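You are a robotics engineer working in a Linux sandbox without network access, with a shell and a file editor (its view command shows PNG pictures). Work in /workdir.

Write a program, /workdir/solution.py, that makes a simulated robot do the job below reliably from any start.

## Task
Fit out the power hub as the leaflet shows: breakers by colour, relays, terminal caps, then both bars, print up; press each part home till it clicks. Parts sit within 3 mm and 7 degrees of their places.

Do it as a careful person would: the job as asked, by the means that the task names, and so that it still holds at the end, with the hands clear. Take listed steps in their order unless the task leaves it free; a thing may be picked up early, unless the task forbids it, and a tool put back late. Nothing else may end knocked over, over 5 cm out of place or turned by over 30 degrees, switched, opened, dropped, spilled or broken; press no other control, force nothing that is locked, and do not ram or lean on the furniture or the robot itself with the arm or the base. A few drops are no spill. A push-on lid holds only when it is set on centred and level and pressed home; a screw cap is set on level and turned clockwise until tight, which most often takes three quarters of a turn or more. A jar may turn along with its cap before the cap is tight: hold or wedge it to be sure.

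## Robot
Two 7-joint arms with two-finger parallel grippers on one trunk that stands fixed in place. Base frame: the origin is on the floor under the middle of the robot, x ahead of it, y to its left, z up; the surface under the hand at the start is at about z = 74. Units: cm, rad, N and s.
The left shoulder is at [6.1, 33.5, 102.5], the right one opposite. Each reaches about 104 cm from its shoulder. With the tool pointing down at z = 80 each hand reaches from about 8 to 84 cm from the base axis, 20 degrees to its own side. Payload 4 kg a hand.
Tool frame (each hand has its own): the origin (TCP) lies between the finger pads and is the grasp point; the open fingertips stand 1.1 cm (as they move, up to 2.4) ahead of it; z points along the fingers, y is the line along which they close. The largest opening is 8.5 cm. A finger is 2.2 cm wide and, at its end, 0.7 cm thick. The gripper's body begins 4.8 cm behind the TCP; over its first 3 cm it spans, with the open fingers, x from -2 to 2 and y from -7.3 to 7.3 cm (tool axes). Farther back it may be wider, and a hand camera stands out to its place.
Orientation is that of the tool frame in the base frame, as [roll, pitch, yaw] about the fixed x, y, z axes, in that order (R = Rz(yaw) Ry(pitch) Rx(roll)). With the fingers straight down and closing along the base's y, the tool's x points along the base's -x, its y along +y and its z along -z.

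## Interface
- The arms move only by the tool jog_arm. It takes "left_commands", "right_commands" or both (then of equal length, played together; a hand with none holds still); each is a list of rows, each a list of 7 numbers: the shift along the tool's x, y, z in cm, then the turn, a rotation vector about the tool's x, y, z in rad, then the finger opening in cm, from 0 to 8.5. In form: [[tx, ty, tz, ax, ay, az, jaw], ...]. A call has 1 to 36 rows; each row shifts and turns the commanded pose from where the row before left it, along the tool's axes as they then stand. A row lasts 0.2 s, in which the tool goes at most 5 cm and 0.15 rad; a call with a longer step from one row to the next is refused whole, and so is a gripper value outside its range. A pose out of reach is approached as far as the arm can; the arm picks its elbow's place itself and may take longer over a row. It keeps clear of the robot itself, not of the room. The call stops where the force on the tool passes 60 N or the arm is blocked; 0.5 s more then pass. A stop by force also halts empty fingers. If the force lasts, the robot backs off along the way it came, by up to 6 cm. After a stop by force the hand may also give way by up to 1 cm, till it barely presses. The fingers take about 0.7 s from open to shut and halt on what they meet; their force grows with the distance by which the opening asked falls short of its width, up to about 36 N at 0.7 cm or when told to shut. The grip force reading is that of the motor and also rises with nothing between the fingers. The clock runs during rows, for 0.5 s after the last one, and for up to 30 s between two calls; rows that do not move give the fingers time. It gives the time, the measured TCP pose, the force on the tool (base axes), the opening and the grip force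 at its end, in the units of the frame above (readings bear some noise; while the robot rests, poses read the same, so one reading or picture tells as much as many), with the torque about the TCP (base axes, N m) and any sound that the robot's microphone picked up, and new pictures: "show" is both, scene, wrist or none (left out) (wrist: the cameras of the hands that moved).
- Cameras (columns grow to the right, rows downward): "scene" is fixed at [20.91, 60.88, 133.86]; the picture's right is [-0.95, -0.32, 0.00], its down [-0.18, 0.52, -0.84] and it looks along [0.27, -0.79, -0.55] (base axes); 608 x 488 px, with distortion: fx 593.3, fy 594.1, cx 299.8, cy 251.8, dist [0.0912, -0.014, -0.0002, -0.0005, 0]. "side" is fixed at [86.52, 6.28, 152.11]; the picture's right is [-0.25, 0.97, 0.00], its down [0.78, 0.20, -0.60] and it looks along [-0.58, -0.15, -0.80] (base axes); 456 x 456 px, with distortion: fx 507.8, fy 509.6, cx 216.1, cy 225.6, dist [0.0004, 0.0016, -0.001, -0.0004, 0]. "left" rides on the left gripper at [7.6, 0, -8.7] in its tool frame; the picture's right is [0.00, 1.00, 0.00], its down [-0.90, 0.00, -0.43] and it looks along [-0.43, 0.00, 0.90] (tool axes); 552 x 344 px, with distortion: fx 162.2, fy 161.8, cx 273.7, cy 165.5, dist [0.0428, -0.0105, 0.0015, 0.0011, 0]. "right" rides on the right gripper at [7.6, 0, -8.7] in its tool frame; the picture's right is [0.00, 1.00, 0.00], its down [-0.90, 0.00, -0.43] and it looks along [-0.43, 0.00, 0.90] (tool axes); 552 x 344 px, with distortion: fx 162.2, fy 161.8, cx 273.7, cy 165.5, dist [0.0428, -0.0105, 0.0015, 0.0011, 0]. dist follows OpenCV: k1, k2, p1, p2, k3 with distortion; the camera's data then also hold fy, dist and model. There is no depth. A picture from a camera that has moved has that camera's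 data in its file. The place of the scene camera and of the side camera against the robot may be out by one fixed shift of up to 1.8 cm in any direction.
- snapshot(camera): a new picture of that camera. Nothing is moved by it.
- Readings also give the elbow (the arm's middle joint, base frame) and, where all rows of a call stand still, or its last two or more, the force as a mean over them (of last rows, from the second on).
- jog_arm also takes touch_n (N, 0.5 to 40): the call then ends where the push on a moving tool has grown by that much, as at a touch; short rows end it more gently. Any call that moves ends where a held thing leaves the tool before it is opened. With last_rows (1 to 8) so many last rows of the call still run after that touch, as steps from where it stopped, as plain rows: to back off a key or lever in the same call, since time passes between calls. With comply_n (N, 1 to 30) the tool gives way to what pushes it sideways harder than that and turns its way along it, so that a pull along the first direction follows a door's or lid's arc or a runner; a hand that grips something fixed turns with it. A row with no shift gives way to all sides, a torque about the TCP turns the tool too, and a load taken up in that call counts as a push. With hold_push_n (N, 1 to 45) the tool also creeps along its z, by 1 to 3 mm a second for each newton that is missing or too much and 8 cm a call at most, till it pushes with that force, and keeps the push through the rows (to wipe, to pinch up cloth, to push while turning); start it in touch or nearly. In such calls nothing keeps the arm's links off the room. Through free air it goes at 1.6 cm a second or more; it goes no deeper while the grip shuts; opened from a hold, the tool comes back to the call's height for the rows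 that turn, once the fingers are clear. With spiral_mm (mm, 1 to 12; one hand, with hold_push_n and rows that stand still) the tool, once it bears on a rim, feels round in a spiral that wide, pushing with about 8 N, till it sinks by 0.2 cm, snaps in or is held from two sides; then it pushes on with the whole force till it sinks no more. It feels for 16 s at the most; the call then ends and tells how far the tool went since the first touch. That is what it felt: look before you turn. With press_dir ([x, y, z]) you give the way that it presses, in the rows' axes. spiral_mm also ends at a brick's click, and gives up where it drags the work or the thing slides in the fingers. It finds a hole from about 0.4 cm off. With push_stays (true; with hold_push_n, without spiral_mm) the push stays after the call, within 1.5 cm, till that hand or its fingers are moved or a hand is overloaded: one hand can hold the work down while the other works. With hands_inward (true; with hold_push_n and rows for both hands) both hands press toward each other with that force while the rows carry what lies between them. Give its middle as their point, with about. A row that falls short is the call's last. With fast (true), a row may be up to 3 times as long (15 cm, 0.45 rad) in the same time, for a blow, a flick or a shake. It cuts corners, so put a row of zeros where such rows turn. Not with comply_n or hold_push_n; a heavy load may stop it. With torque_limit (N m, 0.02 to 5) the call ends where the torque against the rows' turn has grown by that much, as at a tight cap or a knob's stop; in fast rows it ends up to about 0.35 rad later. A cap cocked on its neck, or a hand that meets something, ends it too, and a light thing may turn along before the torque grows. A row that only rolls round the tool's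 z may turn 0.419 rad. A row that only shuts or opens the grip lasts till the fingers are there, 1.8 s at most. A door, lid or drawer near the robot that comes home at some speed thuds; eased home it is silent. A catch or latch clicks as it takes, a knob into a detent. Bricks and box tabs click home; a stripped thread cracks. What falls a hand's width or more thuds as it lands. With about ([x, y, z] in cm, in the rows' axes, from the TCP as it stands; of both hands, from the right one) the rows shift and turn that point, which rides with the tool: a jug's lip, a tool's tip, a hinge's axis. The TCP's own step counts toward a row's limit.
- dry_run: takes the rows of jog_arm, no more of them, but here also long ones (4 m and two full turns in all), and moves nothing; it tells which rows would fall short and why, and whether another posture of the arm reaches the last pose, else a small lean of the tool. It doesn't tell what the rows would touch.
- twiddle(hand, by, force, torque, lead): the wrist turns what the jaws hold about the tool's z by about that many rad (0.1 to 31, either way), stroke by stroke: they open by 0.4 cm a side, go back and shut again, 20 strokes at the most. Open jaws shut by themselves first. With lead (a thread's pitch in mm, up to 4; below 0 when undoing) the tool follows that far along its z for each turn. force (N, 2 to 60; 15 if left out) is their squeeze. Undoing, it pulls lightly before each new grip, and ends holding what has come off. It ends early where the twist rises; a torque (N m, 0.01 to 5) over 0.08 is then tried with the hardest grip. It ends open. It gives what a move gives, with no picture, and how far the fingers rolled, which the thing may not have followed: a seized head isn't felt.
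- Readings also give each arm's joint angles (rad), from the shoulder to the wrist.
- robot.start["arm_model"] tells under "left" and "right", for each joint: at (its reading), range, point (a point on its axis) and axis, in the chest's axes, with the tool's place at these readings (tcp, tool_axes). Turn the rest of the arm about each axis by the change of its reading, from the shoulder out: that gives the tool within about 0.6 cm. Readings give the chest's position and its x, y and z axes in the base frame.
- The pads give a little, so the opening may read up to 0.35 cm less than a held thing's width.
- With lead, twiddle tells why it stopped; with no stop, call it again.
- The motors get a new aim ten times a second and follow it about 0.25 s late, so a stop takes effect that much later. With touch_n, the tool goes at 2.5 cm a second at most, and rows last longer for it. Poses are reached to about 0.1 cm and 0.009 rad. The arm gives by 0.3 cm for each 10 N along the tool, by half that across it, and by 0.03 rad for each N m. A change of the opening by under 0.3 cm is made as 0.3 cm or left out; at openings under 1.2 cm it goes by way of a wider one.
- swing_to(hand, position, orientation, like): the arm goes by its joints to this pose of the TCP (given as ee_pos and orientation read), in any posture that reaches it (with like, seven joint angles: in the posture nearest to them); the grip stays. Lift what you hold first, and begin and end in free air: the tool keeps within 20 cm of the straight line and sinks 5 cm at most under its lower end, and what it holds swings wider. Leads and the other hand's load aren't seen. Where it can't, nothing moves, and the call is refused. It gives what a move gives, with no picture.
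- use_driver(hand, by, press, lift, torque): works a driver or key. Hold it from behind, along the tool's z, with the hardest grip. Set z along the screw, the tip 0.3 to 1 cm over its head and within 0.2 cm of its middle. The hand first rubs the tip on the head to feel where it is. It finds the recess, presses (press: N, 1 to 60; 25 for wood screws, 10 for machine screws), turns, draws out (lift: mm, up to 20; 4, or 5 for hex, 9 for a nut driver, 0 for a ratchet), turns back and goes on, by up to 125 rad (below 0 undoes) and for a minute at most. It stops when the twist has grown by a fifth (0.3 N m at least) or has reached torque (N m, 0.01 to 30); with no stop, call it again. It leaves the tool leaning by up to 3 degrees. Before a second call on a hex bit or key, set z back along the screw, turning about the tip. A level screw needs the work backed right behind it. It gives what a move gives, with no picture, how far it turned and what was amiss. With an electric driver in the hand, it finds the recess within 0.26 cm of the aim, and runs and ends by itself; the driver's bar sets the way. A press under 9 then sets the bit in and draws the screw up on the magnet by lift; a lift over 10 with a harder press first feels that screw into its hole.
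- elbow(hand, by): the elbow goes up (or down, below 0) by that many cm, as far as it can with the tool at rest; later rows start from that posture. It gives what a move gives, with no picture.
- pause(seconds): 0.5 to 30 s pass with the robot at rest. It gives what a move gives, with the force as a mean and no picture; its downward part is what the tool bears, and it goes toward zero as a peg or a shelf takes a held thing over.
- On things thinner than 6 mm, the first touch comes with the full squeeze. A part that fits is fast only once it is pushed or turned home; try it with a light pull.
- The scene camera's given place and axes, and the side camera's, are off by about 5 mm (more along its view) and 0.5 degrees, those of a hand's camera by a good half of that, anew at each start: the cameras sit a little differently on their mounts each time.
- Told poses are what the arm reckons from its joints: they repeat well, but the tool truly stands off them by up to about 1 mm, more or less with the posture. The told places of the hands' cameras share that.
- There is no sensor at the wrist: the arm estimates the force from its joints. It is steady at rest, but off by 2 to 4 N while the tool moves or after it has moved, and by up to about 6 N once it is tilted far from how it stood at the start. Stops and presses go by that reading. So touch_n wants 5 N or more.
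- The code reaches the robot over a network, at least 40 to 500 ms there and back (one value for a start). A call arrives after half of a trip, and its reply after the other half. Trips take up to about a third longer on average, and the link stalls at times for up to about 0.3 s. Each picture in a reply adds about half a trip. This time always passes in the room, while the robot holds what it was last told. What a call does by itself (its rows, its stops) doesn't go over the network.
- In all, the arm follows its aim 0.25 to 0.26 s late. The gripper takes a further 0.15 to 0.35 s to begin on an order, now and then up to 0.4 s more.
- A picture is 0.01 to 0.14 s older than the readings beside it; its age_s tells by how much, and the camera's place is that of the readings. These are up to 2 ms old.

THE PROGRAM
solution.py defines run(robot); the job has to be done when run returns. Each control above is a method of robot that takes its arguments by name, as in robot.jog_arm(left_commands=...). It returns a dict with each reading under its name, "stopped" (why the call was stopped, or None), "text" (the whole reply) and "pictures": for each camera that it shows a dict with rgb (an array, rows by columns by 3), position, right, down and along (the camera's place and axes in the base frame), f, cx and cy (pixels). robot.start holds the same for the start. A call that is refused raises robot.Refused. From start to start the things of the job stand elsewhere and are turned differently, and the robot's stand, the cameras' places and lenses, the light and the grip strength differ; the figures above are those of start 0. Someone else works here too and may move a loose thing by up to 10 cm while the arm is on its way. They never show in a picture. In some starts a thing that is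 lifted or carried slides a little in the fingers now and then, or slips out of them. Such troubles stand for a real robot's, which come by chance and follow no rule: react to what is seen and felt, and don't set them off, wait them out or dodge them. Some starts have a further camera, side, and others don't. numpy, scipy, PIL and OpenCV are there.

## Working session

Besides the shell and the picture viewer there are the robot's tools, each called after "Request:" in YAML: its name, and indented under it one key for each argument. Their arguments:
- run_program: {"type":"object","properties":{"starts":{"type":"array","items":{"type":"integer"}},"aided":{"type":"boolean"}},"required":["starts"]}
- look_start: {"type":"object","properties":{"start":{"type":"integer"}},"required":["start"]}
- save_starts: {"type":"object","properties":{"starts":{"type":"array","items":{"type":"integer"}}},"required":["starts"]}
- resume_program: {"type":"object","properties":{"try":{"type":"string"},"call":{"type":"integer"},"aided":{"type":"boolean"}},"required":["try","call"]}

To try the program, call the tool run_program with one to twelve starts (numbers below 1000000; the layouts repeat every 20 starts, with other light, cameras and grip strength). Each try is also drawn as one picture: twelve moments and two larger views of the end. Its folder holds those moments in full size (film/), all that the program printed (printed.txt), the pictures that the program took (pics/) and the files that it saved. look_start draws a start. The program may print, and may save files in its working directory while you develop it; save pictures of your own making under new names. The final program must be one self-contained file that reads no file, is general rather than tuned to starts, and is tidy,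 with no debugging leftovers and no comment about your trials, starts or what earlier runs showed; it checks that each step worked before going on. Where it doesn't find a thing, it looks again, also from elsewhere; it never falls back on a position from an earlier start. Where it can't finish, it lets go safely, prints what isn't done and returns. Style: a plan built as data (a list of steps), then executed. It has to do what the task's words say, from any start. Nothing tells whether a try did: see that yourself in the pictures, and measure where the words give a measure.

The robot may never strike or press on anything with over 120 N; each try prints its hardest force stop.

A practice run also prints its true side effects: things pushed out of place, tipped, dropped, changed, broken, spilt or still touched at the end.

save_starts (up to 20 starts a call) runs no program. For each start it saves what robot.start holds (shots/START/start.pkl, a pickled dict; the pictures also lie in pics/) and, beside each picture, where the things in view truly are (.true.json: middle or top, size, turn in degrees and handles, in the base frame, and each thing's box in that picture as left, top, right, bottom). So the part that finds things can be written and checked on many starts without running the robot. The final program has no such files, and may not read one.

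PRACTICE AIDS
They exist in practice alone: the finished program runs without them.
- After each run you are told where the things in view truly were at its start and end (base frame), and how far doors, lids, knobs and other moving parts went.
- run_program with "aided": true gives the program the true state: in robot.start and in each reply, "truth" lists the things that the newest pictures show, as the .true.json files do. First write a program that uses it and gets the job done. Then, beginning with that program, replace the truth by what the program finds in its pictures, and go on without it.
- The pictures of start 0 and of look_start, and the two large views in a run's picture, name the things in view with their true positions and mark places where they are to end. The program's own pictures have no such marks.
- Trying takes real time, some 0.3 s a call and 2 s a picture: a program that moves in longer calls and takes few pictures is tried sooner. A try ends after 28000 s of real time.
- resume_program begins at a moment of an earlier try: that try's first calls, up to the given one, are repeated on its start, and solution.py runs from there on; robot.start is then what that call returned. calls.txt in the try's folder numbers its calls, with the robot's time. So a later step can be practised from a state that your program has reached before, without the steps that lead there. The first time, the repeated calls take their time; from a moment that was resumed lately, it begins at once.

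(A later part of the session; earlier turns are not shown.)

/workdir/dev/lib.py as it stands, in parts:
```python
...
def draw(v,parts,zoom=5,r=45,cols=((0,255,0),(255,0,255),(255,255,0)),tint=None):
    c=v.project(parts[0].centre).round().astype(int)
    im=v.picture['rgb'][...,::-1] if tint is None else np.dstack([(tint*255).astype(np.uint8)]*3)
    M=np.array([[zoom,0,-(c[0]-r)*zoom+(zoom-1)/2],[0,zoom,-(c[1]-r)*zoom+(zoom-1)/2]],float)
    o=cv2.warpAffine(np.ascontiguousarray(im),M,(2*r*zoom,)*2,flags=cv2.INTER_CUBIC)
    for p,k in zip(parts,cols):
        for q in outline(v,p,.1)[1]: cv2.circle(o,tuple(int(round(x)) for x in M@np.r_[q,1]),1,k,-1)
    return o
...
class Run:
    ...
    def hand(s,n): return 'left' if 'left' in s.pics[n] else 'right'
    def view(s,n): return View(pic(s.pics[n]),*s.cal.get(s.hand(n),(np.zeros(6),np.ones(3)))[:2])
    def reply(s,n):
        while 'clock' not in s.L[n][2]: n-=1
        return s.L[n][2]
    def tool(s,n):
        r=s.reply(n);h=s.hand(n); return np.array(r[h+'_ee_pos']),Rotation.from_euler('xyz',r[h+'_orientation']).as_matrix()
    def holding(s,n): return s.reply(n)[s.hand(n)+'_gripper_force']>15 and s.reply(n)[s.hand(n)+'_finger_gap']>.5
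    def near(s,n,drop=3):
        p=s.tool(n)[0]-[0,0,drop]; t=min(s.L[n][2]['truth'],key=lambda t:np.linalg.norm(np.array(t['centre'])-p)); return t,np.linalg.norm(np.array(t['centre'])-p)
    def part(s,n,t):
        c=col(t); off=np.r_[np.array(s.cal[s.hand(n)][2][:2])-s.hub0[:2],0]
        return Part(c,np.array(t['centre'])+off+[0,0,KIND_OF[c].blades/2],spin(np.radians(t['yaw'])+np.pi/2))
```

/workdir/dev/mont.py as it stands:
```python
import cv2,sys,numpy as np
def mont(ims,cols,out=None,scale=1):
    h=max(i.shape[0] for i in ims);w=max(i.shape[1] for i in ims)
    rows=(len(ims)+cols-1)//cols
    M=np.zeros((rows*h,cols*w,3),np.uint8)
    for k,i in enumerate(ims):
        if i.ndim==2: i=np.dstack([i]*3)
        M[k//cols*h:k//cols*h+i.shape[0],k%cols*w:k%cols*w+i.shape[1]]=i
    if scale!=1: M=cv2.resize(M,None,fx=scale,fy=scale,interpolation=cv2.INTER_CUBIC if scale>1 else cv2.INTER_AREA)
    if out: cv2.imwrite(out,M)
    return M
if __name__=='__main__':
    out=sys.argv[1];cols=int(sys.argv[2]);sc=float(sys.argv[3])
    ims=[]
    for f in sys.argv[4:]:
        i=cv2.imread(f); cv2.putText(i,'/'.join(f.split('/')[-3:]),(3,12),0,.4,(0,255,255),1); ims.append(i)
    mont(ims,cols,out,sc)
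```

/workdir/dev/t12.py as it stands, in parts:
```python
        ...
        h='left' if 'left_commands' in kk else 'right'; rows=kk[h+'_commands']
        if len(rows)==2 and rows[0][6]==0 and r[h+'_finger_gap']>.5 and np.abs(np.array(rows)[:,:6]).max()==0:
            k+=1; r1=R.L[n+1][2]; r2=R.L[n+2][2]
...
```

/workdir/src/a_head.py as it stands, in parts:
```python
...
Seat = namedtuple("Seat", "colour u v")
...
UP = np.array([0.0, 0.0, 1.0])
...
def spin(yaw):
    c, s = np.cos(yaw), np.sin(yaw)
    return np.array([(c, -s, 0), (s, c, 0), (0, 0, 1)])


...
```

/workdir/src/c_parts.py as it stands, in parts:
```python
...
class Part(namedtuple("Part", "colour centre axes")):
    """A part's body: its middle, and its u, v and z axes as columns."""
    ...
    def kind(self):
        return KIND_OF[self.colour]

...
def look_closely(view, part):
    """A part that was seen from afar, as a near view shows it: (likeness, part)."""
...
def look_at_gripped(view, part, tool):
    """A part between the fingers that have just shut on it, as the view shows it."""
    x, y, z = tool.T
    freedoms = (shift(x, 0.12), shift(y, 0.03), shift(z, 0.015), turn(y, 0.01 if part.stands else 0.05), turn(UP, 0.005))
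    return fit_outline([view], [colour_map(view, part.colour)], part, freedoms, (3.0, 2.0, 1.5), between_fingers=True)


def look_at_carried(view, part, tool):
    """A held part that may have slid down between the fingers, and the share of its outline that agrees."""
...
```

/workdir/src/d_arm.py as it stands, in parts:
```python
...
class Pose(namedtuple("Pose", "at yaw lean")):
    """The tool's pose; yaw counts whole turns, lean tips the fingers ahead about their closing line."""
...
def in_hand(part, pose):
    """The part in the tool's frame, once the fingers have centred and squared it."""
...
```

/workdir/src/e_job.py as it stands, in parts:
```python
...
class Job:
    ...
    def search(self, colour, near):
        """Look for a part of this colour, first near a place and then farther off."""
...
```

Request:
run_program:
  starts: [4,12,19,10,15,16]
  aided: true

```text
start 4: the program ran to its end; ended at 584 s after 284 calls; force stops 0; side effects: none; picture: runs/014_start4/film.png
truly, at the start (base frame, cm): relay middle [52.1, 24.8, 76.5], turned -17.0 degrees; relay middle [57.6, -16.9, 76.5], turned -16.0 degrees; orange breaker middle [42.9, 27.5, 76.4], turned -17.0 degrees; green breaker middle [40.7, -12.0, 76.4], turned -16.0 degrees; orange breaker middle [31.4, 31.0, 76.4], turned -17.0 degrees; yellow breaker middle [48.4, -14.2, 76.4], turned -16.0 degrees; green breaker middle [36.9, -10.9, 76.4], turned -16.0 degrees; yellow breaker middle [35.2, 29.8, 76.4], turned -17.0 degrees; orange breaker middle [52.3, -15.3, 76.4], turned -16.0 degrees; green breaker middle [39.1, 28.7, 76.4], turned -17.0 degrees; orange breaker middle [46.7, 26.4, 76.4], turned -17.0 degrees; yellow breaker middle [44.6, -13.1, 76.4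], turned -16.0 degrees; black terminal cap middle [29.7, -10.1, 75.0], turned -134.0 degrees; retaining bar middle [33.7, 3.5, 74.5], turned -91.0 degrees; red terminal cap middle [32.5, 15.9, 75.0], turned -82.0 degrees; retaining bar middle [37.2, 7.8, 74.5], turned 89.0 degrees
truly, at the end (base frame, cm): relay middle [55.5, 10.2, 77.9], turned -90.0 degrees; relay middle [49.5, 10.2, 77.9], turned -90.0 degrees; orange breaker middle [49.5, 0.2, 77.7], turned -90.0 degrees; green breaker middle [55.5, 0.2, 77.7], turned -90.0 degrees; orange breaker middle [49.5, 5.0, 77.7], turned -90.0 degrees; yellow breaker middle [49.5, -2.2, 77.7], turned 90.0 degrees; green breaker middle [49.5, -4.6, 77.7], turned 90.0 degrees; yellow breaker middle [55.5, 5.0, 77.7], turned -90.0 degrees; orange breaker middle [55.5, -2.2, 77.7], turned 90.0 degrees; green breaker middle [49.5, 2.6, 77.7], turned -90.0 degrees; orange breaker middle [55.5, 2.6, 77.7], turned -90.0 degrees; yellow breaker middle [55.5, -4.6, 77.7], turned 90.0 degrees; black terminal cap middle [49.5, 14.3, 78.2], turned -127.0 degrees; retaining bar middle [55.5, 0.2, 80.0], turned -90.0 degrees; red terminal cap middle [55.5, 14.3, 78.2], turned 7.0 degrees; retaining bar middle [49.5, 0.2, 80.0], turned 90.0 degrees
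Could not yet fit the white bar at -3.8 cm in the near row: the fingers met something on the way down
The hub is fitted out.
 calls 284 clock 584.4

start 12: the program ran to its end; ended at 585 s after 305 calls; force stops 0; side effects: none; picture: runs/014_start12/film.png
truly, at the start (base frame, cm): relay middle [59.0, 16.7, 76.5], turned 2.0 degrees; relay middle [61.7, -26.3, 76.5], turned -2.0 degrees; orange breaker middle [49.4, 16.5, 76.4], turned 2.0 degrees; green breaker middle [44.1, -25.7, 76.4], turned -2.0 degrees; orange breaker middle [37.4, 16.1, 76.4], turned 2.0 degrees; yellow breaker middle [52.1, -26.0, 76.4], turned -2.0 degrees; green breaker middle [40.1, -25.5, 76.4], turned -2.0 degrees; yellow breaker middle [41.4, 16.2, 76.4], turned 2.0 degrees; orange breaker middle [56.1, -26.1, 76.4], turned -2.0 degrees; green breaker middle [45.4, 16.3, 76.4], turned 2.0 degrees; orange breaker middle [53.4, 16.6, 76.4], turned 2.0 degrees; yellow breaker middle [48.1, -25.8, 76.4], turned -2.0 degrees; black terminal cap middle [46.9, 2.0, 75.0], turned 27.0 degrees; retaining bar middle [35.7, 3.9, 74.5], turned -86.0 degrees; red terminal cap middle [43.9, 9.7, 75.0], turned 117.0 degrees; retaining bar middle [40.1, -10.5, 74.5], turned 86.0 degrees
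truly, at the end (base frame, cm): relay middle [60.5, 0.2, 77.9], turned 90.0 degrees; relay middle [54.5, 0.2, 77.9], turned -90.0 degrees; orange breaker middle [60.5, -7.4, 77.7], turned -90.0 degrees; green breaker middle [54.5, -14.6, 77.7], turned 90.0 degrees; orange breaker middle [54.5, -9.8, 77.7], turned -90.0 degrees; yellow breaker middle [54.5, -12.2, 77.7], turned 90.0 degrees; green breaker middle [60.5, -9.8, 77.7], turned 90.0 degrees; yellow breaker middle [60.5, -5.0, 77.7], turned -90.0 degrees; orange breaker middle [60.5, -12.2, 77.7], turned 89.0 degrees; green breaker middle [54.5, -7.4, 77.7], turned -90.0 degrees; orange breaker middle [54.5, -5.0, 77.7], turned -90.0 degrees; yellow breaker middle [60.5, -14.6, 77.7], turned 90.0 degrees; black terminal cap middle [54.5, 4.3, 78.2], turned 27.0 degrees; retaining bar middle [60.5, -9.8, 80.0], turned -90.0 degrees; red terminal cap middle [60.5, 4.3, 78.2], turned 33.0 degrees; retaining bar middle [54.5, -9.8, 80.0], turned 90.0 degrees
The hub is fitted out.
 calls 305 clock 585.4

start 19: the program ran to its end; ended at 578 s after 280 calls; force stops 0; side effects: none; picture: runs/014_start19/film.png
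truly, at the start (base frame, cm): relay middle [65.4, 22.9, 76.5], turned -25.0 degrees; relay middle [64.0, -15.7, 76.5], turned 4.0 degrees; orange breaker middle [56.7, 26.9, 76.4], turned -25.0 degrees; green breaker middle [46.4, -16.9, 76.4], turned 4.0 degrees; orange breaker middle [45.8, 31.9, 76.4], turned -25.0 degrees; yellow breaker middle [54.4, -16.4, 76.4], turned 4.0 degrees; green breaker middle [42.4, -17.2, 76.4], turned 4.0 degrees; yellow breaker middle [49.4, 30.3, 76.4], turned -25.0 degrees; orange breaker middle [58.4, -16.1, 76.4], turned 4.0 degrees; green breaker middle [53.1, 28.6, 76.4], turned -25.0 degrees; orange breaker middle [60.3, 25.3, 76.4], turned -25.0 degrees; yellow breaker middle [50.4, -16.6, 76.4], turned 4.0 degrees; black terminal cap middle [40.4, 1.5, 75.0], turned 96.0 degrees; retaining bar middle [44.1, 6.8, 74.5], turned -89.0 degrees; red terminal cap middle [39.5, 24.8, 75.0], turned -109.0 degrees; retaining bar middle [49.3, -0.3, 74.5], turned -97.0 degrees
truly, at the end (base frame, cm): relay middle [65.5, 10.2, 77.9], turned -90.0 degrees; relay middle [59.5, 10.2, 77.9], turned -90.0 degrees; orange breaker middle [65.5, 2.6, 77.7], turned -90.0 degrees; green breaker middle [59.5, -4.6, 77.7], turned 90.0 degrees; orange breaker middle [59.5, 5.0, 77.7], turned -91.0 degrees; yellow breaker middle [65.5, -4.6, 77.7], turned 90.0 degrees; green breaker middle [65.5, 0.2, 77.7], turned 90.0 degrees; yellow breaker middle [65.5, 5.0, 77.7], turned -90.0 degrees; orange breaker middle [65.5, -2.2, 77.7], turned 90.0 degrees; green breaker middle [59.5, 2.6, 77.7], turned -90.0 degrees; orange breaker middle [59.5, 0.2, 77.7], turned -90.0 degrees; yellow breaker middle [59.5, -2.2, 77.7], turned 90.0 degrees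; black terminal cap middle [59.5, 14.3, 78.2], turned 96.0 degrees; retaining bar middle [59.5, 0.2, 80.0], turned -90.0 degrees; red terminal cap middle [65.5, 14.3, 78.2], turned -20.0 degrees; retaining bar middle [65.5, 0.2, 80.0], turned -90.0 degrees
The hub is fitted out.
 calls 280 clock 578.0

start 10: the program ran to its end; ended at 558 s after 277 calls; force stops 0; side effects: none; picture: runs/014_start10/film.png
truly, at the start (base frame, cm): relay middle [59.5, 25.9, 76.5], turned 19.0 degrees; relay middle [57.1, -19.9, 76.5], turned 5.0 degrees; orange breaker middle [50.4, 22.8, 76.4], turned 19.0 degrees; green breaker middle [39.6, -21.6, 76.4], turned 5.0 degrees; orange breaker middle [39.1, 18.9, 76.4], turned 19.0 degrees; yellow breaker middle [47.5, -20.8, 76.4], turned 5.0 degrees; green breaker middle [35.6, -22.0, 76.4], turned 5.0 degrees; yellow breaker middle [42.9, 20.2, 76.4], turned 19.0 degrees; orange breaker middle [51.5, -20.4, 76.4], turned 5.0 degrees; green breaker middle [46.6, 21.5, 76.4], turned 19.0 degrees; orange breaker middle [54.2, 24.1, 76.4], turned 19.0 degrees; yellow breaker middle [43.5, -21.2, 76.4], turned 5.0 degrees; black terminal cap middle [29.6, -16.0, 75.0], turned 9.0 degrees; retaining bar middle [31.3, 2.0, 74.5], turned -98.0 degrees; red terminal cap middle [29.9, 17.4, 75.0], turned -76.0 degrees; retaining bar middle [39.7, -7.8, 74.5], turned -81.0 degrees
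truly, at the end (base frame, cm): relay middle [49.5, 5.2, 77.9], turned 90.0 degrees; relay middle [55.5, 5.2, 77.9], turned -90.0 degrees; orange breaker middle [49.5, 0.0, 77.7], turned -90.0 degrees; green breaker middle [49.5, -9.6, 77.7], turned 90.0 degrees; orange breaker middle [55.5, -2.4, 77.7], turned -90.0 degrees; yellow breaker middle [49.5, -7.2, 77.7], turned 90.0 degrees; green breaker middle [55.5, -4.8, 77.7], turned 90.0 degrees; yellow breaker middle [55.5, 0.0, 77.7], turned -90.0 degrees; orange breaker middle [55.5, -7.2, 77.7], turned 90.0 degrees; green breaker middle [49.5, -2.4, 77.7], turned -90.0 degrees; orange breaker middle [49.5, -4.8, 77.7], turned -90.0 degrees; yellow breaker middle [55.5, -9.6, 77.7], turned 90.0 degrees; black terminal cap middle [49.5, 9.3, 78.2], turned -85.0 degrees; retaining bar middle [49.5, -4.8, 80.0], turned -90.0 degrees; red terminal cap middle [55.5, 9.3, 78.2], turned 12.0 degrees; retaining bar middle [55.5, -4.8, 80.0], turned -90.0 degrees
The hub is fitted out.
 calls 277 clock 558.1

start 15: the program ran to its end; ended at 535 s after 268 calls; force stops 0; side effects: none; picture: runs/014_start15/film.png
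truly, at the start (base frame, cm): relay middle [55.3, 26.9, 76.5], turned 6.0 degrees; relay middle [54.7, -16.9, 76.5], turned 0.0 degrees; orange breaker middle [45.7, 25.9, 76.4], turned 6.0 degrees; green breaker middle [37.1, -16.7, 76.4], turned 0.0 degrees; orange breaker middle [33.8, 24.7, 76.4], turned 6.0 degrees; yellow breaker middle [45.1, -16.8, 76.4], turned 0.0 degrees; green breaker middle [33.1, -16.7, 76.4], turned 0.0 degrees; yellow breaker middle [37.8, 25.1, 76.4], turned 6.0 degrees; orange breaker middle [49.1, -16.8, 76.4], turned 0.0 degrees; green breaker middle [41.8, 25.5, 76.4], turned 6.0 degrees; orange breaker middle [49.7, 26.4, 76.4], turned 6.0 degrees; yellow breaker middle [41.1, -16.8, 76.4], turned 0.0 degrees; black terminal cap middle [36.5, -10.0, 75.0], turned -179.0 degrees; retaining bar middle [35.7, 3.3, 74.5], turned -68.0 degrees; red terminal cap middle [38.1, 13.8, 75.0], turned 83.0 degrees; retaining bar middle [43.3, 9.6, 74.8], turned -80.0 degrees
truly, at the end (base frame, cm): relay middle [55.5, 10.2, 77.9], turned 90.0 degrees; relay middle [49.5, 10.2, 77.9], turned -90.0 degrees; orange breaker middle [55.5, 2.6, 77.7], turned -90.0 degrees; green breaker middle [49.5, -4.6, 77.7], turned 90.0 degrees; orange breaker middle [49.5, 5.0, 77.7], turned -89.0 degrees; yellow breaker middle [55.5, -4.6, 77.7], turned 90.0 degrees; green breaker middle [55.5, 0.2, 77.7], turned 90.0 degrees; yellow breaker middle [55.5, 5.0, 77.7], turned -90.0 degrees; orange breaker middle [55.5, -2.2, 77.7], turned 90.0 degrees; green breaker middle [49.5, 2.6, 77.7], turned -90.0 degrees; orange breaker middle [49.5, 0.2, 77.7], turned -90.0 degrees; yellow breaker middle [49.5, -2.2, 77.7], turned 90.0 degrees; black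 terminal cap middle [49.5, 14.3, 78.2], turned -176.0 degrees; retaining bar middle [55.5, 0.2, 80.0], turned -90.0 degrees; red terminal cap middle [55.5, 14.3, 78.2], turned 172.0 degrees; retaining bar middle [49.5, 0.2, 80.0], turned -90.0 degrees
The hub is fitted out.
 calls 268 clock 535.0

start 16: the program ran to its end; ended at 594 s after 278 calls; force stops 0; side effects: none; picture: runs/014_start16/film.png
truly, at the start (base frame, cm): relay middle [79.4, 19.7, 76.5], turned 8.0 degrees; relay middle [71.1, -25.5, 76.5], turned -13.0 degrees; orange breaker middle [69.9, 18.4, 76.4], turned 8.0 degrees; green breaker middle [53.9, -21.6, 76.4], turned -13.0 degrees; orange breaker middle [58.0, 16.8, 76.4], turned 8.0 degrees; yellow breaker middle [61.7, -23.3, 76.4], turned -13.0 degrees; green breaker middle [50.0, -20.7, 76.4], turned -13.0 degrees; yellow breaker middle [62.0, 17.3, 76.4], turned 8.0 degrees; orange breaker middle [65.6, -24.2, 76.4], turned -13.0 degrees; green breaker middle [65.9, 17.9, 76.4], turned 8.0 degrees; orange breaker middle [73.8, 18.9, 76.4], turned 8.0 degrees; yellow breaker middle [57.8, -22.5, 76.4], turned -13.0 degrees; black terminal cap middle [48.4, -9.3, 75.0], turned 109.0 degrees; retaining bar middle [53.5, -6.6, 74.5], turned -98.0 degrees; red terminal cap middle [52.1, 6.7, 75.0], turned -17.0 degrees; retaining bar middle [61.1, -0.1, 74.5], turned -83.0 degrees
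truly, at the end (base frame, cm): relay middle [75.6, 0.2, 77.9], turned 90.0 degrees; relay middle [69.5, 0.2, 78.0], turned 90.0 degrees; orange breaker middle [69.5, -5.0, 77.7], turned -90.0 degrees; green breaker middle [75.5, -9.8, 77.7], turned 90.0 degrees; orange breaker middle [69.5, -9.8, 77.7], turned -90.0 degrees; yellow breaker middle [75.5, -14.6, 77.7], turned 90.0 degrees; green breaker middle [69.5, -14.6, 77.7], turned 90.0 degrees; yellow breaker middle [75.5, -5.0, 77.7], turned -90.0 degrees; orange breaker middle [75.5, -12.2, 77.7], turned 90.0 degrees; green breaker middle [69.5, -7.4, 77.7], turned -90.0 degrees; orange breaker middle [75.5, -7.4, 77.7], turned 90.0 degrees; yellow breaker middle [69.5, -12.2, 77.7], turned 90.0 degrees; black terminal cap middle [69.5, 4.3, 78.2], turned 20.0 degrees; retaining bar middle [75.5, -9.8, 80.0], turned -90.0 degrees; red terminal cap middle [75.5, 4.3, 78.2], turned 108.0 degrees; retaining bar middle [69.5, -9.8, 80.0], turned -90.0 degrees
The hub is fitted out.
 calls 278 clock 594.2
```

```bash
cd /workdir; grep -A22 "== Seat(colour='white', u=-3" runs/014_start4/log.txt | cut -c1-220; echo; grep -A12 "== Seat(colour='blue', u=-3" runs/014_start16/log.txt | cut -c1-200; echo; grep -A9 "== Seat(colour='white', u=-3" runs/014_start15/log.txt | cut -c1-200; echo; grep -h "SLID" -B2 -A2 runs/014_*/log.txt | grep -v MOVED | cut -c1-170 | head -40
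```

```text
== Seat(colour='white', u=-3.0, v=-3.8)
  look left 0.96 moved [0.07 0.07 0.  ] -0.1 at [37.14  7.7  74.5 ] yaw -0.7 rack 0.0
    MOVED 258 retaining bar [39.0, 0.4, 74.5] 89.0 tilt 0 tcp [37.18  7.69 78.85]
    ! 259 stopped in row 5 (left hand): the force on the tool changed by as much as was asked; the commanded pose now lies on the row's line, as far along as the tool got ["stopped in row 5 (left hand): the force on the 
Could not yet fit the white bar at -3.8 cm in the near row: the fingers met something on the way down
  spots [37.  8. 76.] [(1.7, array([38.6,  0.7])), (0.9, array([24.6, 19.9])), (0.8, array([24.6, 24.7])), (0.4, array([ 24.5, -10.5]))]
  inspect left 4 at [38.6  0.7 76.3] score 0.90 [38.93  0.29 74.5 ] tilt 0 foot 74.00 [([39.0, 0.4, 74.5], 0)]
== Seat(colour='white', u=-3.0, v=-3.8)
  look left 0.96 moved [ 0.03 -0.01  0.  ] -0.1 at [38.97  0.28 74.5 ] yaw -1.4 rack 0.0
  grip gap 1.59 off [ 0.    0.   -0.01] F [-0.64 -0.84 -0.43] lean 0.00>0.00 yaw 1.55>1.57 cost 5.6
  gripped 0.83 [-0.02  0.03 -0.01] turn [0.    0.002 0.004]
    SLID 272 retaining bar [-0.01 -0.04  0.34] tilt 0 yaw 90.0
  held 0.89 shift [-0.02  0.    0.2 ] turn [-0.     0.009 -0.   ] marks 0/3 [0. 0.] 0.000
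  lead (0, 0) aim 0.70 depth 0.58 off [0.06 0.03] F [-0.36  1.11  3.85]
  press 0.09/9 0.05/17 -0.02/24 ['snap']  lean 0.00
  check Seat(colour='white', u=3.0, v=-3.8) 1.0
  check Seat(colour='white', u=-3.0, v=-3.8) 1.0
The hub is fitted out.

== Seat(colour='blue', u=-3.0, v=6.2)
  look right 0.69 moved [-0.23  0.12  0.  ] -2.6 at [ 70.8  -25.32  77.15] yaw 75.8 rack 1.3
  grip gap 2.6 off [-0.06  0.04 -0.03] F [ 0.6  -0.96  1.72] lean -0.15>-0.15 yaw -3.37>-1.57 cost 2.8
  gripped 0.48 [ 0.15 -0.    0.01] turn [-0.    -0.001  0.001]
  rack (2750, np.float32(0.154), np.float32(0.096))
  held 0.64 shift [-0.07 -0.08  0.2 ] turn [ 0.001  0.004 -0.004] marks 0/3 [0. 0.] 0.000
  lead (0, 0) aim 0.65 depth 0.48 off [0.06 0.01] F [2.15 0.85 3.38]
  lead (0, 0) aim 1.10 depth 0.77 off [0.04 0.01] F [ 2.09 -2.15  7.23]
  press 0.37/10 0.26/15 -0.11/17 ['snap']  lean -0.15
  check Seat(colour='blue', u=3.0, v=6.2) 0.93
  check Seat(colour='blue', u=-3.0, v=6.2) 0.95
== Seat(colour='red', u=3.0, v=10.3)
  look left 0.76 moved [-0.06  0.04  0.  ] -16.8 at [52.08  6.6  75.  ] yaw -26.5 rack 0.0

== Seat(colour='white', u=-3.0, v=-3.8)
  look left 0.90 moved [-0.18  0.08  0.  ] -1.2 at [43.13  9.63 74.5 ] yaw 9.4 rack 0.0
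  grip gap 1.6 off [-0.03  0.04  0.03] F [ 0.15 -0.42 -1.41] lean 0.00>0.00 yaw 1.74>1.57 cost 5.7
  gripped 0.93 [-0.    0.04 -0.  ] turn [ 0.    -0.002 -0.005]
  held 0.96 shift [ 0.04 -0.02 -0.01] turn [-0.    -0.     0.003] marks 0/3 [0. 0.] 0.000
  lead (0, 0) aim 0.70 depth 0.69 off [ 0.02 -0.04] F [-0.64 -0.84 -1.33]
  press 0.08/6 -0.02/13 ['snap']  lean 0.00
  check Seat(colour='white', u=3.0, v=-3.8) 1.0
  check Seat(colour='white', u=-3.0, v=-3.8) 0.99
The hub is fitted out.

  gripped 0.62 [0.1  0.06 0.01] turn [-0.     0.002  0.   ]
  rack (2422, np.float32(0.358), np.float32(0.067))
    SLID 24 orange breaker [ 0.03 -0.01  0.62] tilt 1 yaw -90.0
  held 0.81 shift [-0.01  0.01  0.79] turn [ 0.     0.003 -0.002] marks 11/12 [0.   0.02] 0.000
  lead (0, 0) aim 0.65 depth 0.65 off [ 0.06 -0.02] F [-2.89 -1.32  0.73]
--
  gripped 0.54 [-0.    0.06  0.  ] turn [-0.     0.003  0.001]
  rack (2003, np.float32(0.433), np.float32(0.088))
    SLID 74 yellow breaker [-0.06  0.1   0.33] tilt 1 yaw 90.0
  held 0.66 shift [-0.04  0.02  0.33] turn [ 0.    -0.003  0.001] marks 9/9 [0.01 0.07] 0.002
  lead (0, 0) aim 0.65 depth 0.66 off [-0.03  0.02] F [-0.89  0.96  2.79]
--
  gripped 0.45 [0.14 0.06 0.  ] turn [ 0.     0.    -0.001]
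  rack (2147, np.float32(0.254), np.float32(0.097))
    SLID 153 green breaker [-0.06  0.16  0.35] tilt 0 yaw 90.0
  held 0.54 shift [ 0.    0.08 -0.2 ] turn [-0.     0.001  0.   ] marks 16/20 [-0.07 -0.01] -0.002
  lead (0, 0) aim 0.65 depth 0.61 off [-0.15  0.09] F [-5.96  0.81  7.31]
--
  gripped 0.43 [0.11 0.02 0.01] turn [ 0.    -0.002 -0.001]
  rack (2680, np.float32(0.097), np.float32(0.046))
    SLID 218 relay [ 0.03 -0.02  0.18] tilt 1 yaw -89.0
  held 0.54 shift [-0.06  0.07  0.27] turn [-0.    -0.002  0.003] marks 5/6 [ 0.11 -0.02] 0.003
  lead (0, 0) aim 0.65 depth 0.48 off [ 0.01 -0.06] F [-0.22 -1.4   6.07]
--
  rack (2428, np.float32(0.373), np.float32(0.123))
  held 0.84 shift [-0.02  0.08  0.15] turn [-0.     0.005  0.003] marks 11/12 [0.01 0.01] -0.001
    SLID 75 yellow breaker [-0.01 -0.17 -0.03] tilt 2 yaw 90.0
  lead (0, 0) aim 0.65 depth 0.59 off [0.08 0.  ] F [ 1.67 -0.21  1.33]
  press 0.07/5 -0.01/12 ['snap']  lean -0.00
--
  lead (0, 0) aim 0.65 depth 0.50 off [0.06 0.07] F [2.7  2.39 2.47]
  lead (0, 0) aim 1.10 depth 0.64 off [0.05 0.06] F [0.06 4.46 7.23]
    SLID 190 relay [-0.03 -0.06  0.02] tilt 3 yaw 90.0
  press 0.31/7 0.27/12 0.16/18 -0.24/19 ['snap']  lean -0.33
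== Seat(colour='blue', u=-3.0, v=6.2)
--
  gripped 0.69 [ 0.05 -0.07  0.  ] turn [-0.    -0.003 -0.   ]
  rack (2415, np.float32(0.396), np.float32(0.11))
    SLID 71 yellow breaker [-0.15  0.05  0.19] tilt 0 yaw 89.0
  held 0.76 shift [-0.03  0.08  0.18] turn [-0.    -0.002  0.003] marks 12/14 [ 0.03 -0.05] 0.002
```

```bash
cd /workdir; cat > dev/t20.py <<'E'
import re,sys,glob,numpy as np
np.set_printoptions(precision=2,suppress=True,linewidth=170)
T=''.join(open(f).read() for p in sys.argv[1:] for f in sorted(glob.glob(f'/workdir/runs/{p}/log.txt')))
def P(name,a): a=np.array(a,float); print(name,len(a),np.percentile(a,[0,2,10,50,90,98,100],axis=0).T if len(a) else '')
num=r'(-?[\d.]+)'
R=re.findall(r'rack \((\d+), np.float32\(([\d.]+)\), np.float32\(([\d.]+)\)',T); P('rack n,ratio',[(int(a),float(b)/float(c)) for a,b,c in R])
P('rack yaw corr',re.findall(r'look .* rack '+num,T))
for c in('orange','green','yellow','blue','red','black','white'): P('check '+c,re.findall(r"check Seat\(colour='%s'.*\) "%c+num,T))
for blk in('orange|green|yellow','blue','red|black','white'):
    B=''.join(b for b in T.split('== ') if re.match(r"Seat\(colour='(%s)"%blk,b))
    print('--',blk)
    P(' gripped',[(a,*b.split()[::2],c.split()[1]) for a,b,c in re.findall(r'gripped '+num+r' \[(.*?)\] turn \[(.*?)\]',B)])
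    P(' held',[(a,*b.split()[::2]) for a,b in re.findall(r'held '+num+r' shift \[(.*?)\]',B)])
    print(' hops',len(re.findall(r'lead \((?!0, 0\))',B)),'leads',B.count('lead (0, 0)'),'seats',B.count('Seat(colour'))
E
python3 dev/t20.py '014_*'
```

```text
rack n,ratio 70 [[1893.   2015.54 2224.4  2423.   2706.2  2747.72 2791.  ]
 [   1.49    1.52    1.75    3.46    5.04    5.6     5.75]]
rack yaw corr 99 [-1.5  -1.01 -0.5   0.    1.46  2.42  3.  ]
check orange 24 [0.97 0.98 0.99 1.   1.   1.   1.  ]
check green 18 [1. 1. 1. 1. 1. 1. 1.]
check yellow 18 [0.99 0.99 1.   1.   1.   1.   1.  ]
check blue 12 [0.88 0.89 0.92 0.94 0.97 0.97 0.97]
check red 6 [1. 1. 1. 1. 1. 1. 1.]
check black 6 [1. 1. 1. 1. 1. 1. 1.]
check white 12 [0.98 0.98 0.99 1.   1.   1.   1.  ]
-- orange|green|yellow
 gripped 60 [[ 0.33  0.37  0.42  0.56  0.7   0.77  0.8 ]
 [-0.07 -0.06 -0.01  0.05  0.1   0.13  0.16]
 [ 0.    0.    0.    0.    0.01  0.01  0.01]
 [-0.01 -0.01 -0.    0.    0.    0.    0.01]]
 held 60 [[ 0.3   0.32  0.39  0.67  0.88  0.96  0.98]
 [-0.2  -0.06 -0.04 -0.03 -0.01  0.01  0.01]
 [-0.25 -0.2  -0.06  0.07  0.25  0.74  0.79]]
 hops 6 leads 65 seats 120
-- blue
 gripped 12 [[ 0.39  0.4   0.43  0.59  0.62  0.81  0.87]
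 [-0.04 -0.02  0.04  0.08  0.15  0.16  0.16]
 [ 0.01  0.01  0.01  0.01  0.02  0.02  0.02]
 [-0.01 -0.01 -0.01 -0.   -0.   -0.   -0.  ]]
 held 12 [[ 0.54  0.55  0.58  0.64  0.79  0.86  0.88]
 [-0.17 -0.16 -0.11 -0.08 -0.05 -0.05 -0.05]
 [-0.06 -0.05 -0.02  0.21  0.32  0.42  0.45]]
 hops 6 leads 29 seats 24
-- red|black
 gripped 12 [[ 0.32  0.34  0.39  0.53  0.58  0.6   0.61]
 [ 0.02  0.03  0.06  0.1   0.12  0.13  0.13]
 [ 0.    0.    0.    0.    0.    0.01  0.01]
 [-0.   -0.   -0.   -0.   -0.   -0.   -0.  ]]
 held 12 [[ 0.3   0.33  0.45  0.58  0.69  0.72  0.73]
 [-0.04 -0.04 -0.03 -0.02 -0.01 -0.01 -0.01]
 [-0.07 -0.07 -0.06  0.04  0.2   0.26  0.27]]
 hops 0 leads 12 seats 24
-- white
 gripped 12 [[ 0.74  0.76  0.83  0.9   0.94  0.96  0.96]
 [-0.02 -0.02 -0.02 -0.    0.03  0.03  0.03]
 [-0.02 -0.02 -0.01 -0.01 -0.   -0.    0.  ]
 [-0.   -0.   -0.    0.    0.    0.    0.  ]]
 held 12 [[ 0.76  0.78  0.87  0.91  0.95  0.96  0.96]
 [-0.06 -0.05 -0.02  0.01  0.04  0.04  0.04]
 [-0.09 -0.09 -0.09 -0.03  0.18  0.21  0.21]]
 hops 0 leads 14 seats 25
```

```bash
cd /workdir/dev; python3 t20.py '012_*' '011_*' 2>/dev/null | grep -E "^--|hops"; grep -h "held" ../runs/012_*/log.txt | grep -o "marks [0-9]*/" | sort | uniq -c | sort -k3 -V | head -5 | tr '\n' ' '; echo;  grep -h "held" ../runs/014_*/log.txt | grep -o "marks [0-9]*/" | sort | uniq -c | sort -k3 -V | head -5| tr '\n' ' '
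cat > t21.py <<'E'
from lib import *
def episodes(pat):
    for d in sorted(glob.glob(pat)):
        R=Run(d); ns=sorted(R.pics)
        for i,n in enumerate(ns):
            if R.L[n][0]=='jog_arm' and R.holding(n) and not R.holding(ns[i-1]):
                later=[m for m in ns[i+1:i+3] if R.holding(m)]
                if later and R.L[n][2].get('truth'): yield R,ns[i-1],n,later[-1]
def truepart(R,n):
    t,dist=R.near(n,2.3); return R.part(n,t),t
if __name__=='__main__':
    tiles=[]
    for k,(R,a,n,m) in enumerate(episodes('../runs/014_*')):
        if k%16 not in (0,4,10,12) or k>47: continue
        p,t=truepart(R,n); at,ax=R.tool(n); v=R.view(n)
        f,ag=look_at_gripped(v,p,ax); tiles.append(draw(v,[p,f],zoom=6,r=25))
    cv2.imwrite('../v/a.png',np.vstack([np.hstack(tiles[i:i+4]) for i in range(0,12,4)]))
E
python3 t21.py
```

```text
-- orange|green|yellow
 hops 9 leads 198 seats 200
-- blue
 hops 27 leads 81 seats 36
-- red|black
 hops 0 leads 32 seats 34
-- white
 hops 0 leads 32 seats 35
     13 marks 0/       3 marks 4/      28 marks 5/       3 marks 6/      10 marks 7/ 
     13 marks 0/       5 marks 4/      12 marks 5/       2 marks 6/       1 marks 7/ 
```

View /workdir/v/a.png

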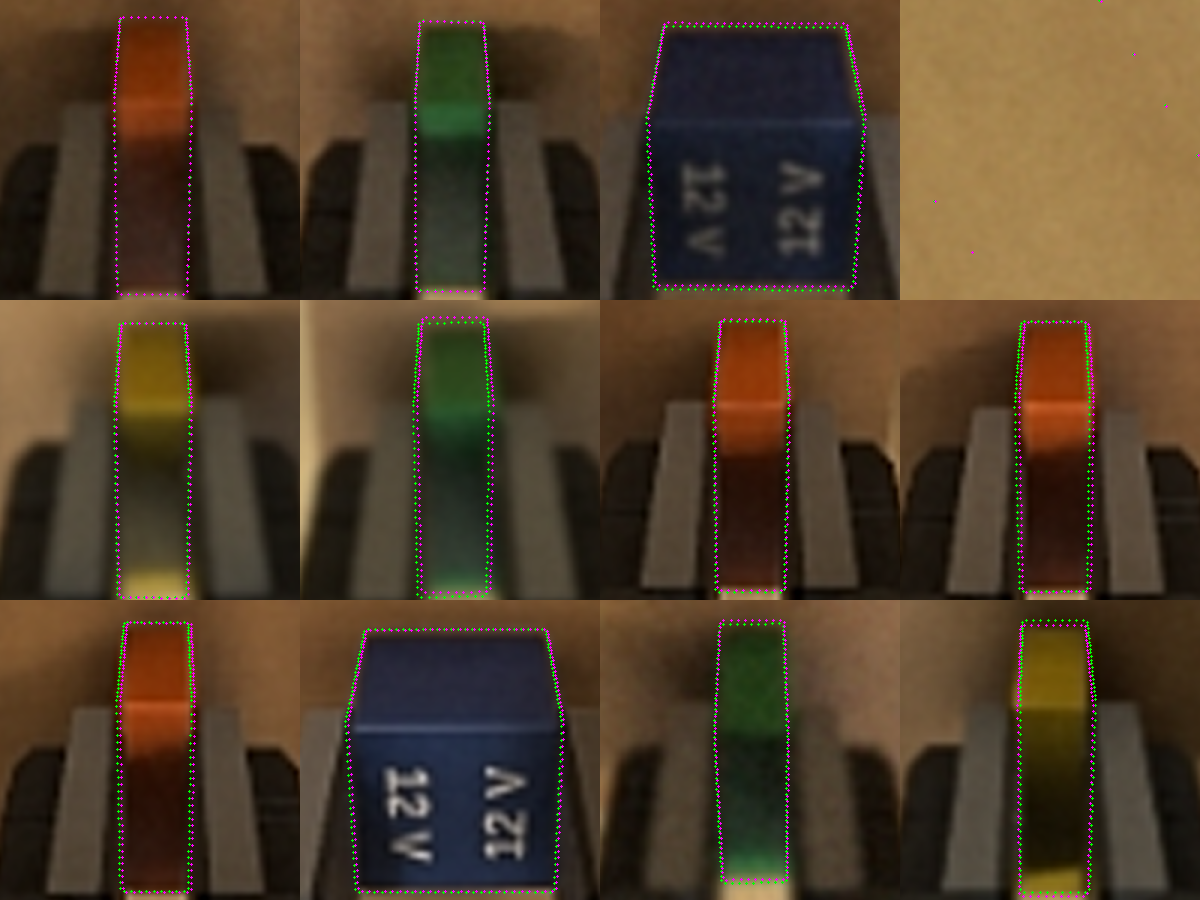

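```bash
cd /workdir/dev; cat > t22.py <<'E'
from t21 import *
from collections import defaultdict
E=defaultdict(list)
def tp(R,n,colour=None):
    at,ax=R.tool(n); T=[t for t in R.L[n][2].get('truth',[]) if colour is None or col(t)==colour]
    if not T: return None
    t=min(T,key=lambda t:np.linalg.norm(np.array(t['centre'])-at+[0,0,2.5])-3*('bar' in t['name'] and abs(R.reply(n)[R.hand(n)+'_finger_gap']-1.6)<.2))
    p=R.part(n,t); return p if np.linalg.norm(p.centre-at)<8 and abs((p.centre-at)@ax[:,1])<.5 else None
def rel(p,at,ax): return Part(p.colour,(p.centre-at)@ax,ax.T@p.axes)
def car(h,at,ax): return Part(h.colour,at+ax@h.centre,ax@h.axes)
for R,a,n,m in episodes(sys.argv[1]):
    p=tp(R,n)
    if p is None: continue
    q=tp(R,m,p.colour); p0=tp(R,a,p.colour)
    if q is None or p0 is None: continue
    at,ax=R.tool(n); bt,bx=R.tool(m); yaw=np.arctan2(-ax[0,1],ax[1,1]); pose=Pose(at,yaw,np.arcsin(ax[:,2]@spin(yaw)[:,0]))
    c=look_closely(R.view(a),p0)[1]; h0=in_hand(c,pose); g,ag=look_at_gripped(R.view(n),car(h0,at,ax),ax); h1=rel(g,at,ax)
    f,ag2=look_at_carried(R.view(m),car(h1,bt,bx),bx); f0,_=look_at_carried(R.view(m),car(h0,bt,bx),bx)
    lev=np.cross(bx[:,1],-UP)*-1; lev=lev*np.sign(lev@bx[:,0])
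    slid=(q.centre-car(rel(p,at,ax),bt,bx).centre)
    E[p.kind.name].append([(car(h0,at,ax).centre-p.centre)@ax[:,0],(g.centre-p.centre)@ax[:,0],(f.centre-q.centre)@lev,(f.centre-q.centre)[2],(f0.centre-q.centre)@lev,(f0.centre-q.centre)[2],(f.centre-q.centre)@bx[:,1],(f.centre-bt)@bx[:,1],slid@lev,slid[2]])
print('look_x grip_x | seat_x seat_z | (no grip fit) x z | y_err y_abs| slid x z')
for k,e in E.items():
    e=np.array(e); print(k,len(e),'\n mean',e.mean(0).round(2),'\n std ',e.std(0).round(2),'\n max ',np.abs(e).max(0).round(2))
E
python3 t22.py '../runs/014_*'
```

```text
look_x grip_x | seat_x seat_z | (no grip fit) x z | y_err y_abs| slid x z
breaker 60 
 mean [-0.04  0.01 -0.02 -0.1  -0.06 -0.13 -0.01  0.03  0.   -0.01] 
 std  [0.04 0.06 0.12 0.2  0.11 0.17 0.05 0.06 0.12 0.11] 
 max  [0.13 0.14 0.24 0.78 0.26 0.7  0.15 0.14 0.25 0.62]
relay 12 
 mean [-0.04  0.04 -0.07 -0.28 -0.15 -0.33  0.03  0.03  0.05 -0.08] 
 std  [0.05 0.07 0.12 0.44 0.1  0.35 0.07 0.06 0.09 0.11] 
 max  [0.1  0.15 0.27 1.35 0.28 1.07 0.19 0.11 0.19 0.39]
bar 5 
 mean [-0.66 -0.68 -0.67 -0.22 -0.66 -0.14  0.02  0.01 -0.01  0.02] 
 std  [0.58 0.56 0.56 0.24 0.57 0.25 0.08 0.02 0.06 0.06] 
 max  [1.36 1.36 1.38 0.57 1.38 0.58 0.16 0.04 0.08 0.08]
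cap 8 
 mean [-0.06 -0.01  0.   -0.22 -0.05 -0.05 -0.05  0.   -0.01 -0.01] 
 std  [0.03 0.03 0.09 0.33 0.11 0.19 0.02 0.02 0.1  0.03] 
 max  [0.11 0.07 0.18 0.74 0.27 0.55 0.08 0.04 0.17 0.07]
```

```bash
cd /workdir; for f in runs/014_*/log.txt; do python3 - $f <<'E'
import sys,re
for b in open(sys.argv[1]).read().split('== '):
    if re.search(r'lead \((?!0, 0\))',b): print(sys.argv[1][5:16],''.join(l[:130]+'\n' for l in b.split('\n') if l and not re.search('MOVED|rack \(|check|look',l)))
E
done
```

```text
014_start10 Seat(colour='blue', u=3.0, v=6.2)
  grip gap 2.61 off [ 0.05  0.02 -0.08] F [-0.35  1.27  1.39] lean 0.00>0.00 yaw 0.10>-1.57 cost 0.6
  gripped 0.50 [0.07 0.03 0.01] turn [ 0.    -0.005 -0.001]
  held 0.64 shift [-0.1   0.04  0.21] turn [ 0.    -0.009  0.002] marks 7/7 [-0.   -0.03] -0.000
  lead (0, 0) aim 0.65 depth 0.20 off [0.04 0.03] F [-2.83 -0.79  8.98]
  lead (0, 0) aim 1.10 depth 0.20 off [0.05 0.04] F [-4.47 -2.18 14.59]
  lead (0, 0.14) aim 0.65 depth 0.17 off [ 0.05 -0.01] F [-2.34 -1.15  6.78]
  lead (0, 0.14) aim 1.10 depth 0.17 off [0.06 0.  ] F [-4.2  -2.84 13.48]
  lead (0, -0.14) aim 0.65 depth 0.45 off [ 0.05 -0.01] F [-1.49 -0.65  4.11]
  lead (0, -0.14) aim 1.10 depth 0.46 off [0.04 0.  ] F [-3.69 -1.9  10.02]
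  lead (0, -0.14) aim 1.55 depth 0.83 off [ 0.05 -0.02] F [-3.67 -3.21 11.49]
  press 0.37/8 0.34/15 0.25/22 0.18/28 -0.19/27 ['snap']  lean -0.01

014_start12 Seat(colour='orange', u=-3.0, v=-3.8)
  grip gap 0.92 off [-0.02  0.04  0.01] F [-2.73 -0.95  0.89] lean 0.00>0.00 yaw 1.60>0.01 cost 3.2
  gripped 0.56 [0.09 0.07 0.01] turn [-0.    -0.001  0.003]
  held 0.77 shift [-0.04  0.    0.16] turn [0.    0.004 0.   ] marks 11/12 [0.04 0.01] 0.001
  lead (0, 0) aim 0.65 depth 0.16 off [-0.02 -0.1 ] F [-3.54  0.64  7.55]
  lead (0, 0) aim 1.10 depth 0.16 off [-0.01 -0.12] F [-5.32  2.24 13.07]
  lead (0, 0.14) aim 0.65 depth 0.58 off [ 0.04 -0.08] F [-1.81 -0.15  1.02]
  press 0.16/7 0.07/13 ['snap']  lean 0.00

014_start12 Seat(colour='green', u=-3.0, v=-8.6)
  grip gap 0.92 off [ 0.01 -0.06 -0.03] F [0.14 0.36 1.63] lean 0.00>0.00 yaw -1.61>0.01 cost 5.0
  gripped 0.45 [0.16 0.03 0.  ] turn [-0.     0.001 -0.   ]
  held 0.32 shift [-0.02  0.07 -0.2 ] turn [-0.     0.001  0.002] marks 10/10 [0.01 0.09] 0.002
  lead (0, 0) aim 0.65 depth -0.19 off [-0.02  0.03] F [-3.92 -2.95 16.96]
  lead (0, 0.14) aim 0.65 depth -0.18 off [ 0.05 -0.01] F [-3.22 -2.24 18.02]
  lead (0, -0.14) aim 0.65 depth -0.14 off [0.06 0.06] F [-4.25 -2.66 14.73]
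  lead (0.22, 0) aim 0.65 depth -0.18 off [0.04 0.01] F [-4.55 -1.97 16.54]
  lead (-0.22, 0) aim 0.65 depth 0.68 off [-0.02  0.04] F [-0.7  -1.15  2.47]
  press 0.08/9 -0.03/18 ['snap']  lean 0.00

014_start16 Seat(colour='orange', u=-3.0, v=-3.8)
  grip gap 0.87 off [-0.03  0.03 -0.04] F [ 0.79 -0.73  0.97] lean 0.25>0.25 yaw 1.70>0.00 cost 6.2
  gripped 0.60 [ 0.05 -0.03  0.  ] turn [-0.     0.006 -0.002]
  held 0.41 shift [-0.04 -0.04 -0.1 ] turn [-0.     0.011 -0.001] marks 11/11 [ 0.06 -0.01] 0.003
  lead (0, 0) aim 0.65 depth -0.11 off [ 0.04 -0.05] F [-2.45  1.16 10.52]
  lead (0, 0.14) aim 0.65 depth 0.79 off [-0.13 -0.1 ] F [-1.68 -0.58  1.13]
  press 0.20/6 0.19/12 0.06/17 ['snap']  lean 0.30

014_start19 Seat(colour='blue', u=3.0, v=6.2)
  grip gap 2.6 off [-0.01 -0.02 -0.04] F [ 0.78 -0.91  2.04] lean 0.00>0.00 yaw 2.72>1.56 cost 0.9
  gripped 0.39 [0.16 0.05 0.01] turn [ 0.    -0.002 -0.   ]
  held 0.76 shift [-0.05  0.04  0.33] turn [-0.    -0.015 -0.001] marks 10/10 [-0.   -0.02] -0.001
  lead (0, 0) aim 0.65 depth 0.35 off [0.03 0.02] F [-0.56 -0.18  6.95]
  lead (0, 0) aim 1.10 depth 0.35 off [0.03 0.02] F [-1.43 -0.38 12.34]
  lead (0, 0) aim 1.55 depth 0.35 off [0.04 0.01] F [-3.7   0.64 19.38]
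  lead (0, 0) aim 2.00 depth 0.37 off [0.08 0.  ] F [-5.86  1.54 25.02]
  lead (0, 0.14) aim 0.65 depth 0.57 off [0.1  0.11] F [-1.07  2.2   3.7 ]
  press 0.57/16 0.11/18 0.10/25 0.06/31 0.03/35 -0.44/33 ['snap']  lean -0.02
<stdin>:3: SyntaxWarning: invalid escape sequence '\('
<stdin>:3: SyntaxWarning: invalid escape sequence '\('
<stdin>:3: SyntaxWarning: invalid escape sequence '\('
<stdin>:3: SyntaxWarning: invalid escape sequence '\('
<stdin>:3: SyntaxWarning: invalid escape sequence '\('
<stdin>:3: SyntaxWarning: invalid escape sequence '\('
```

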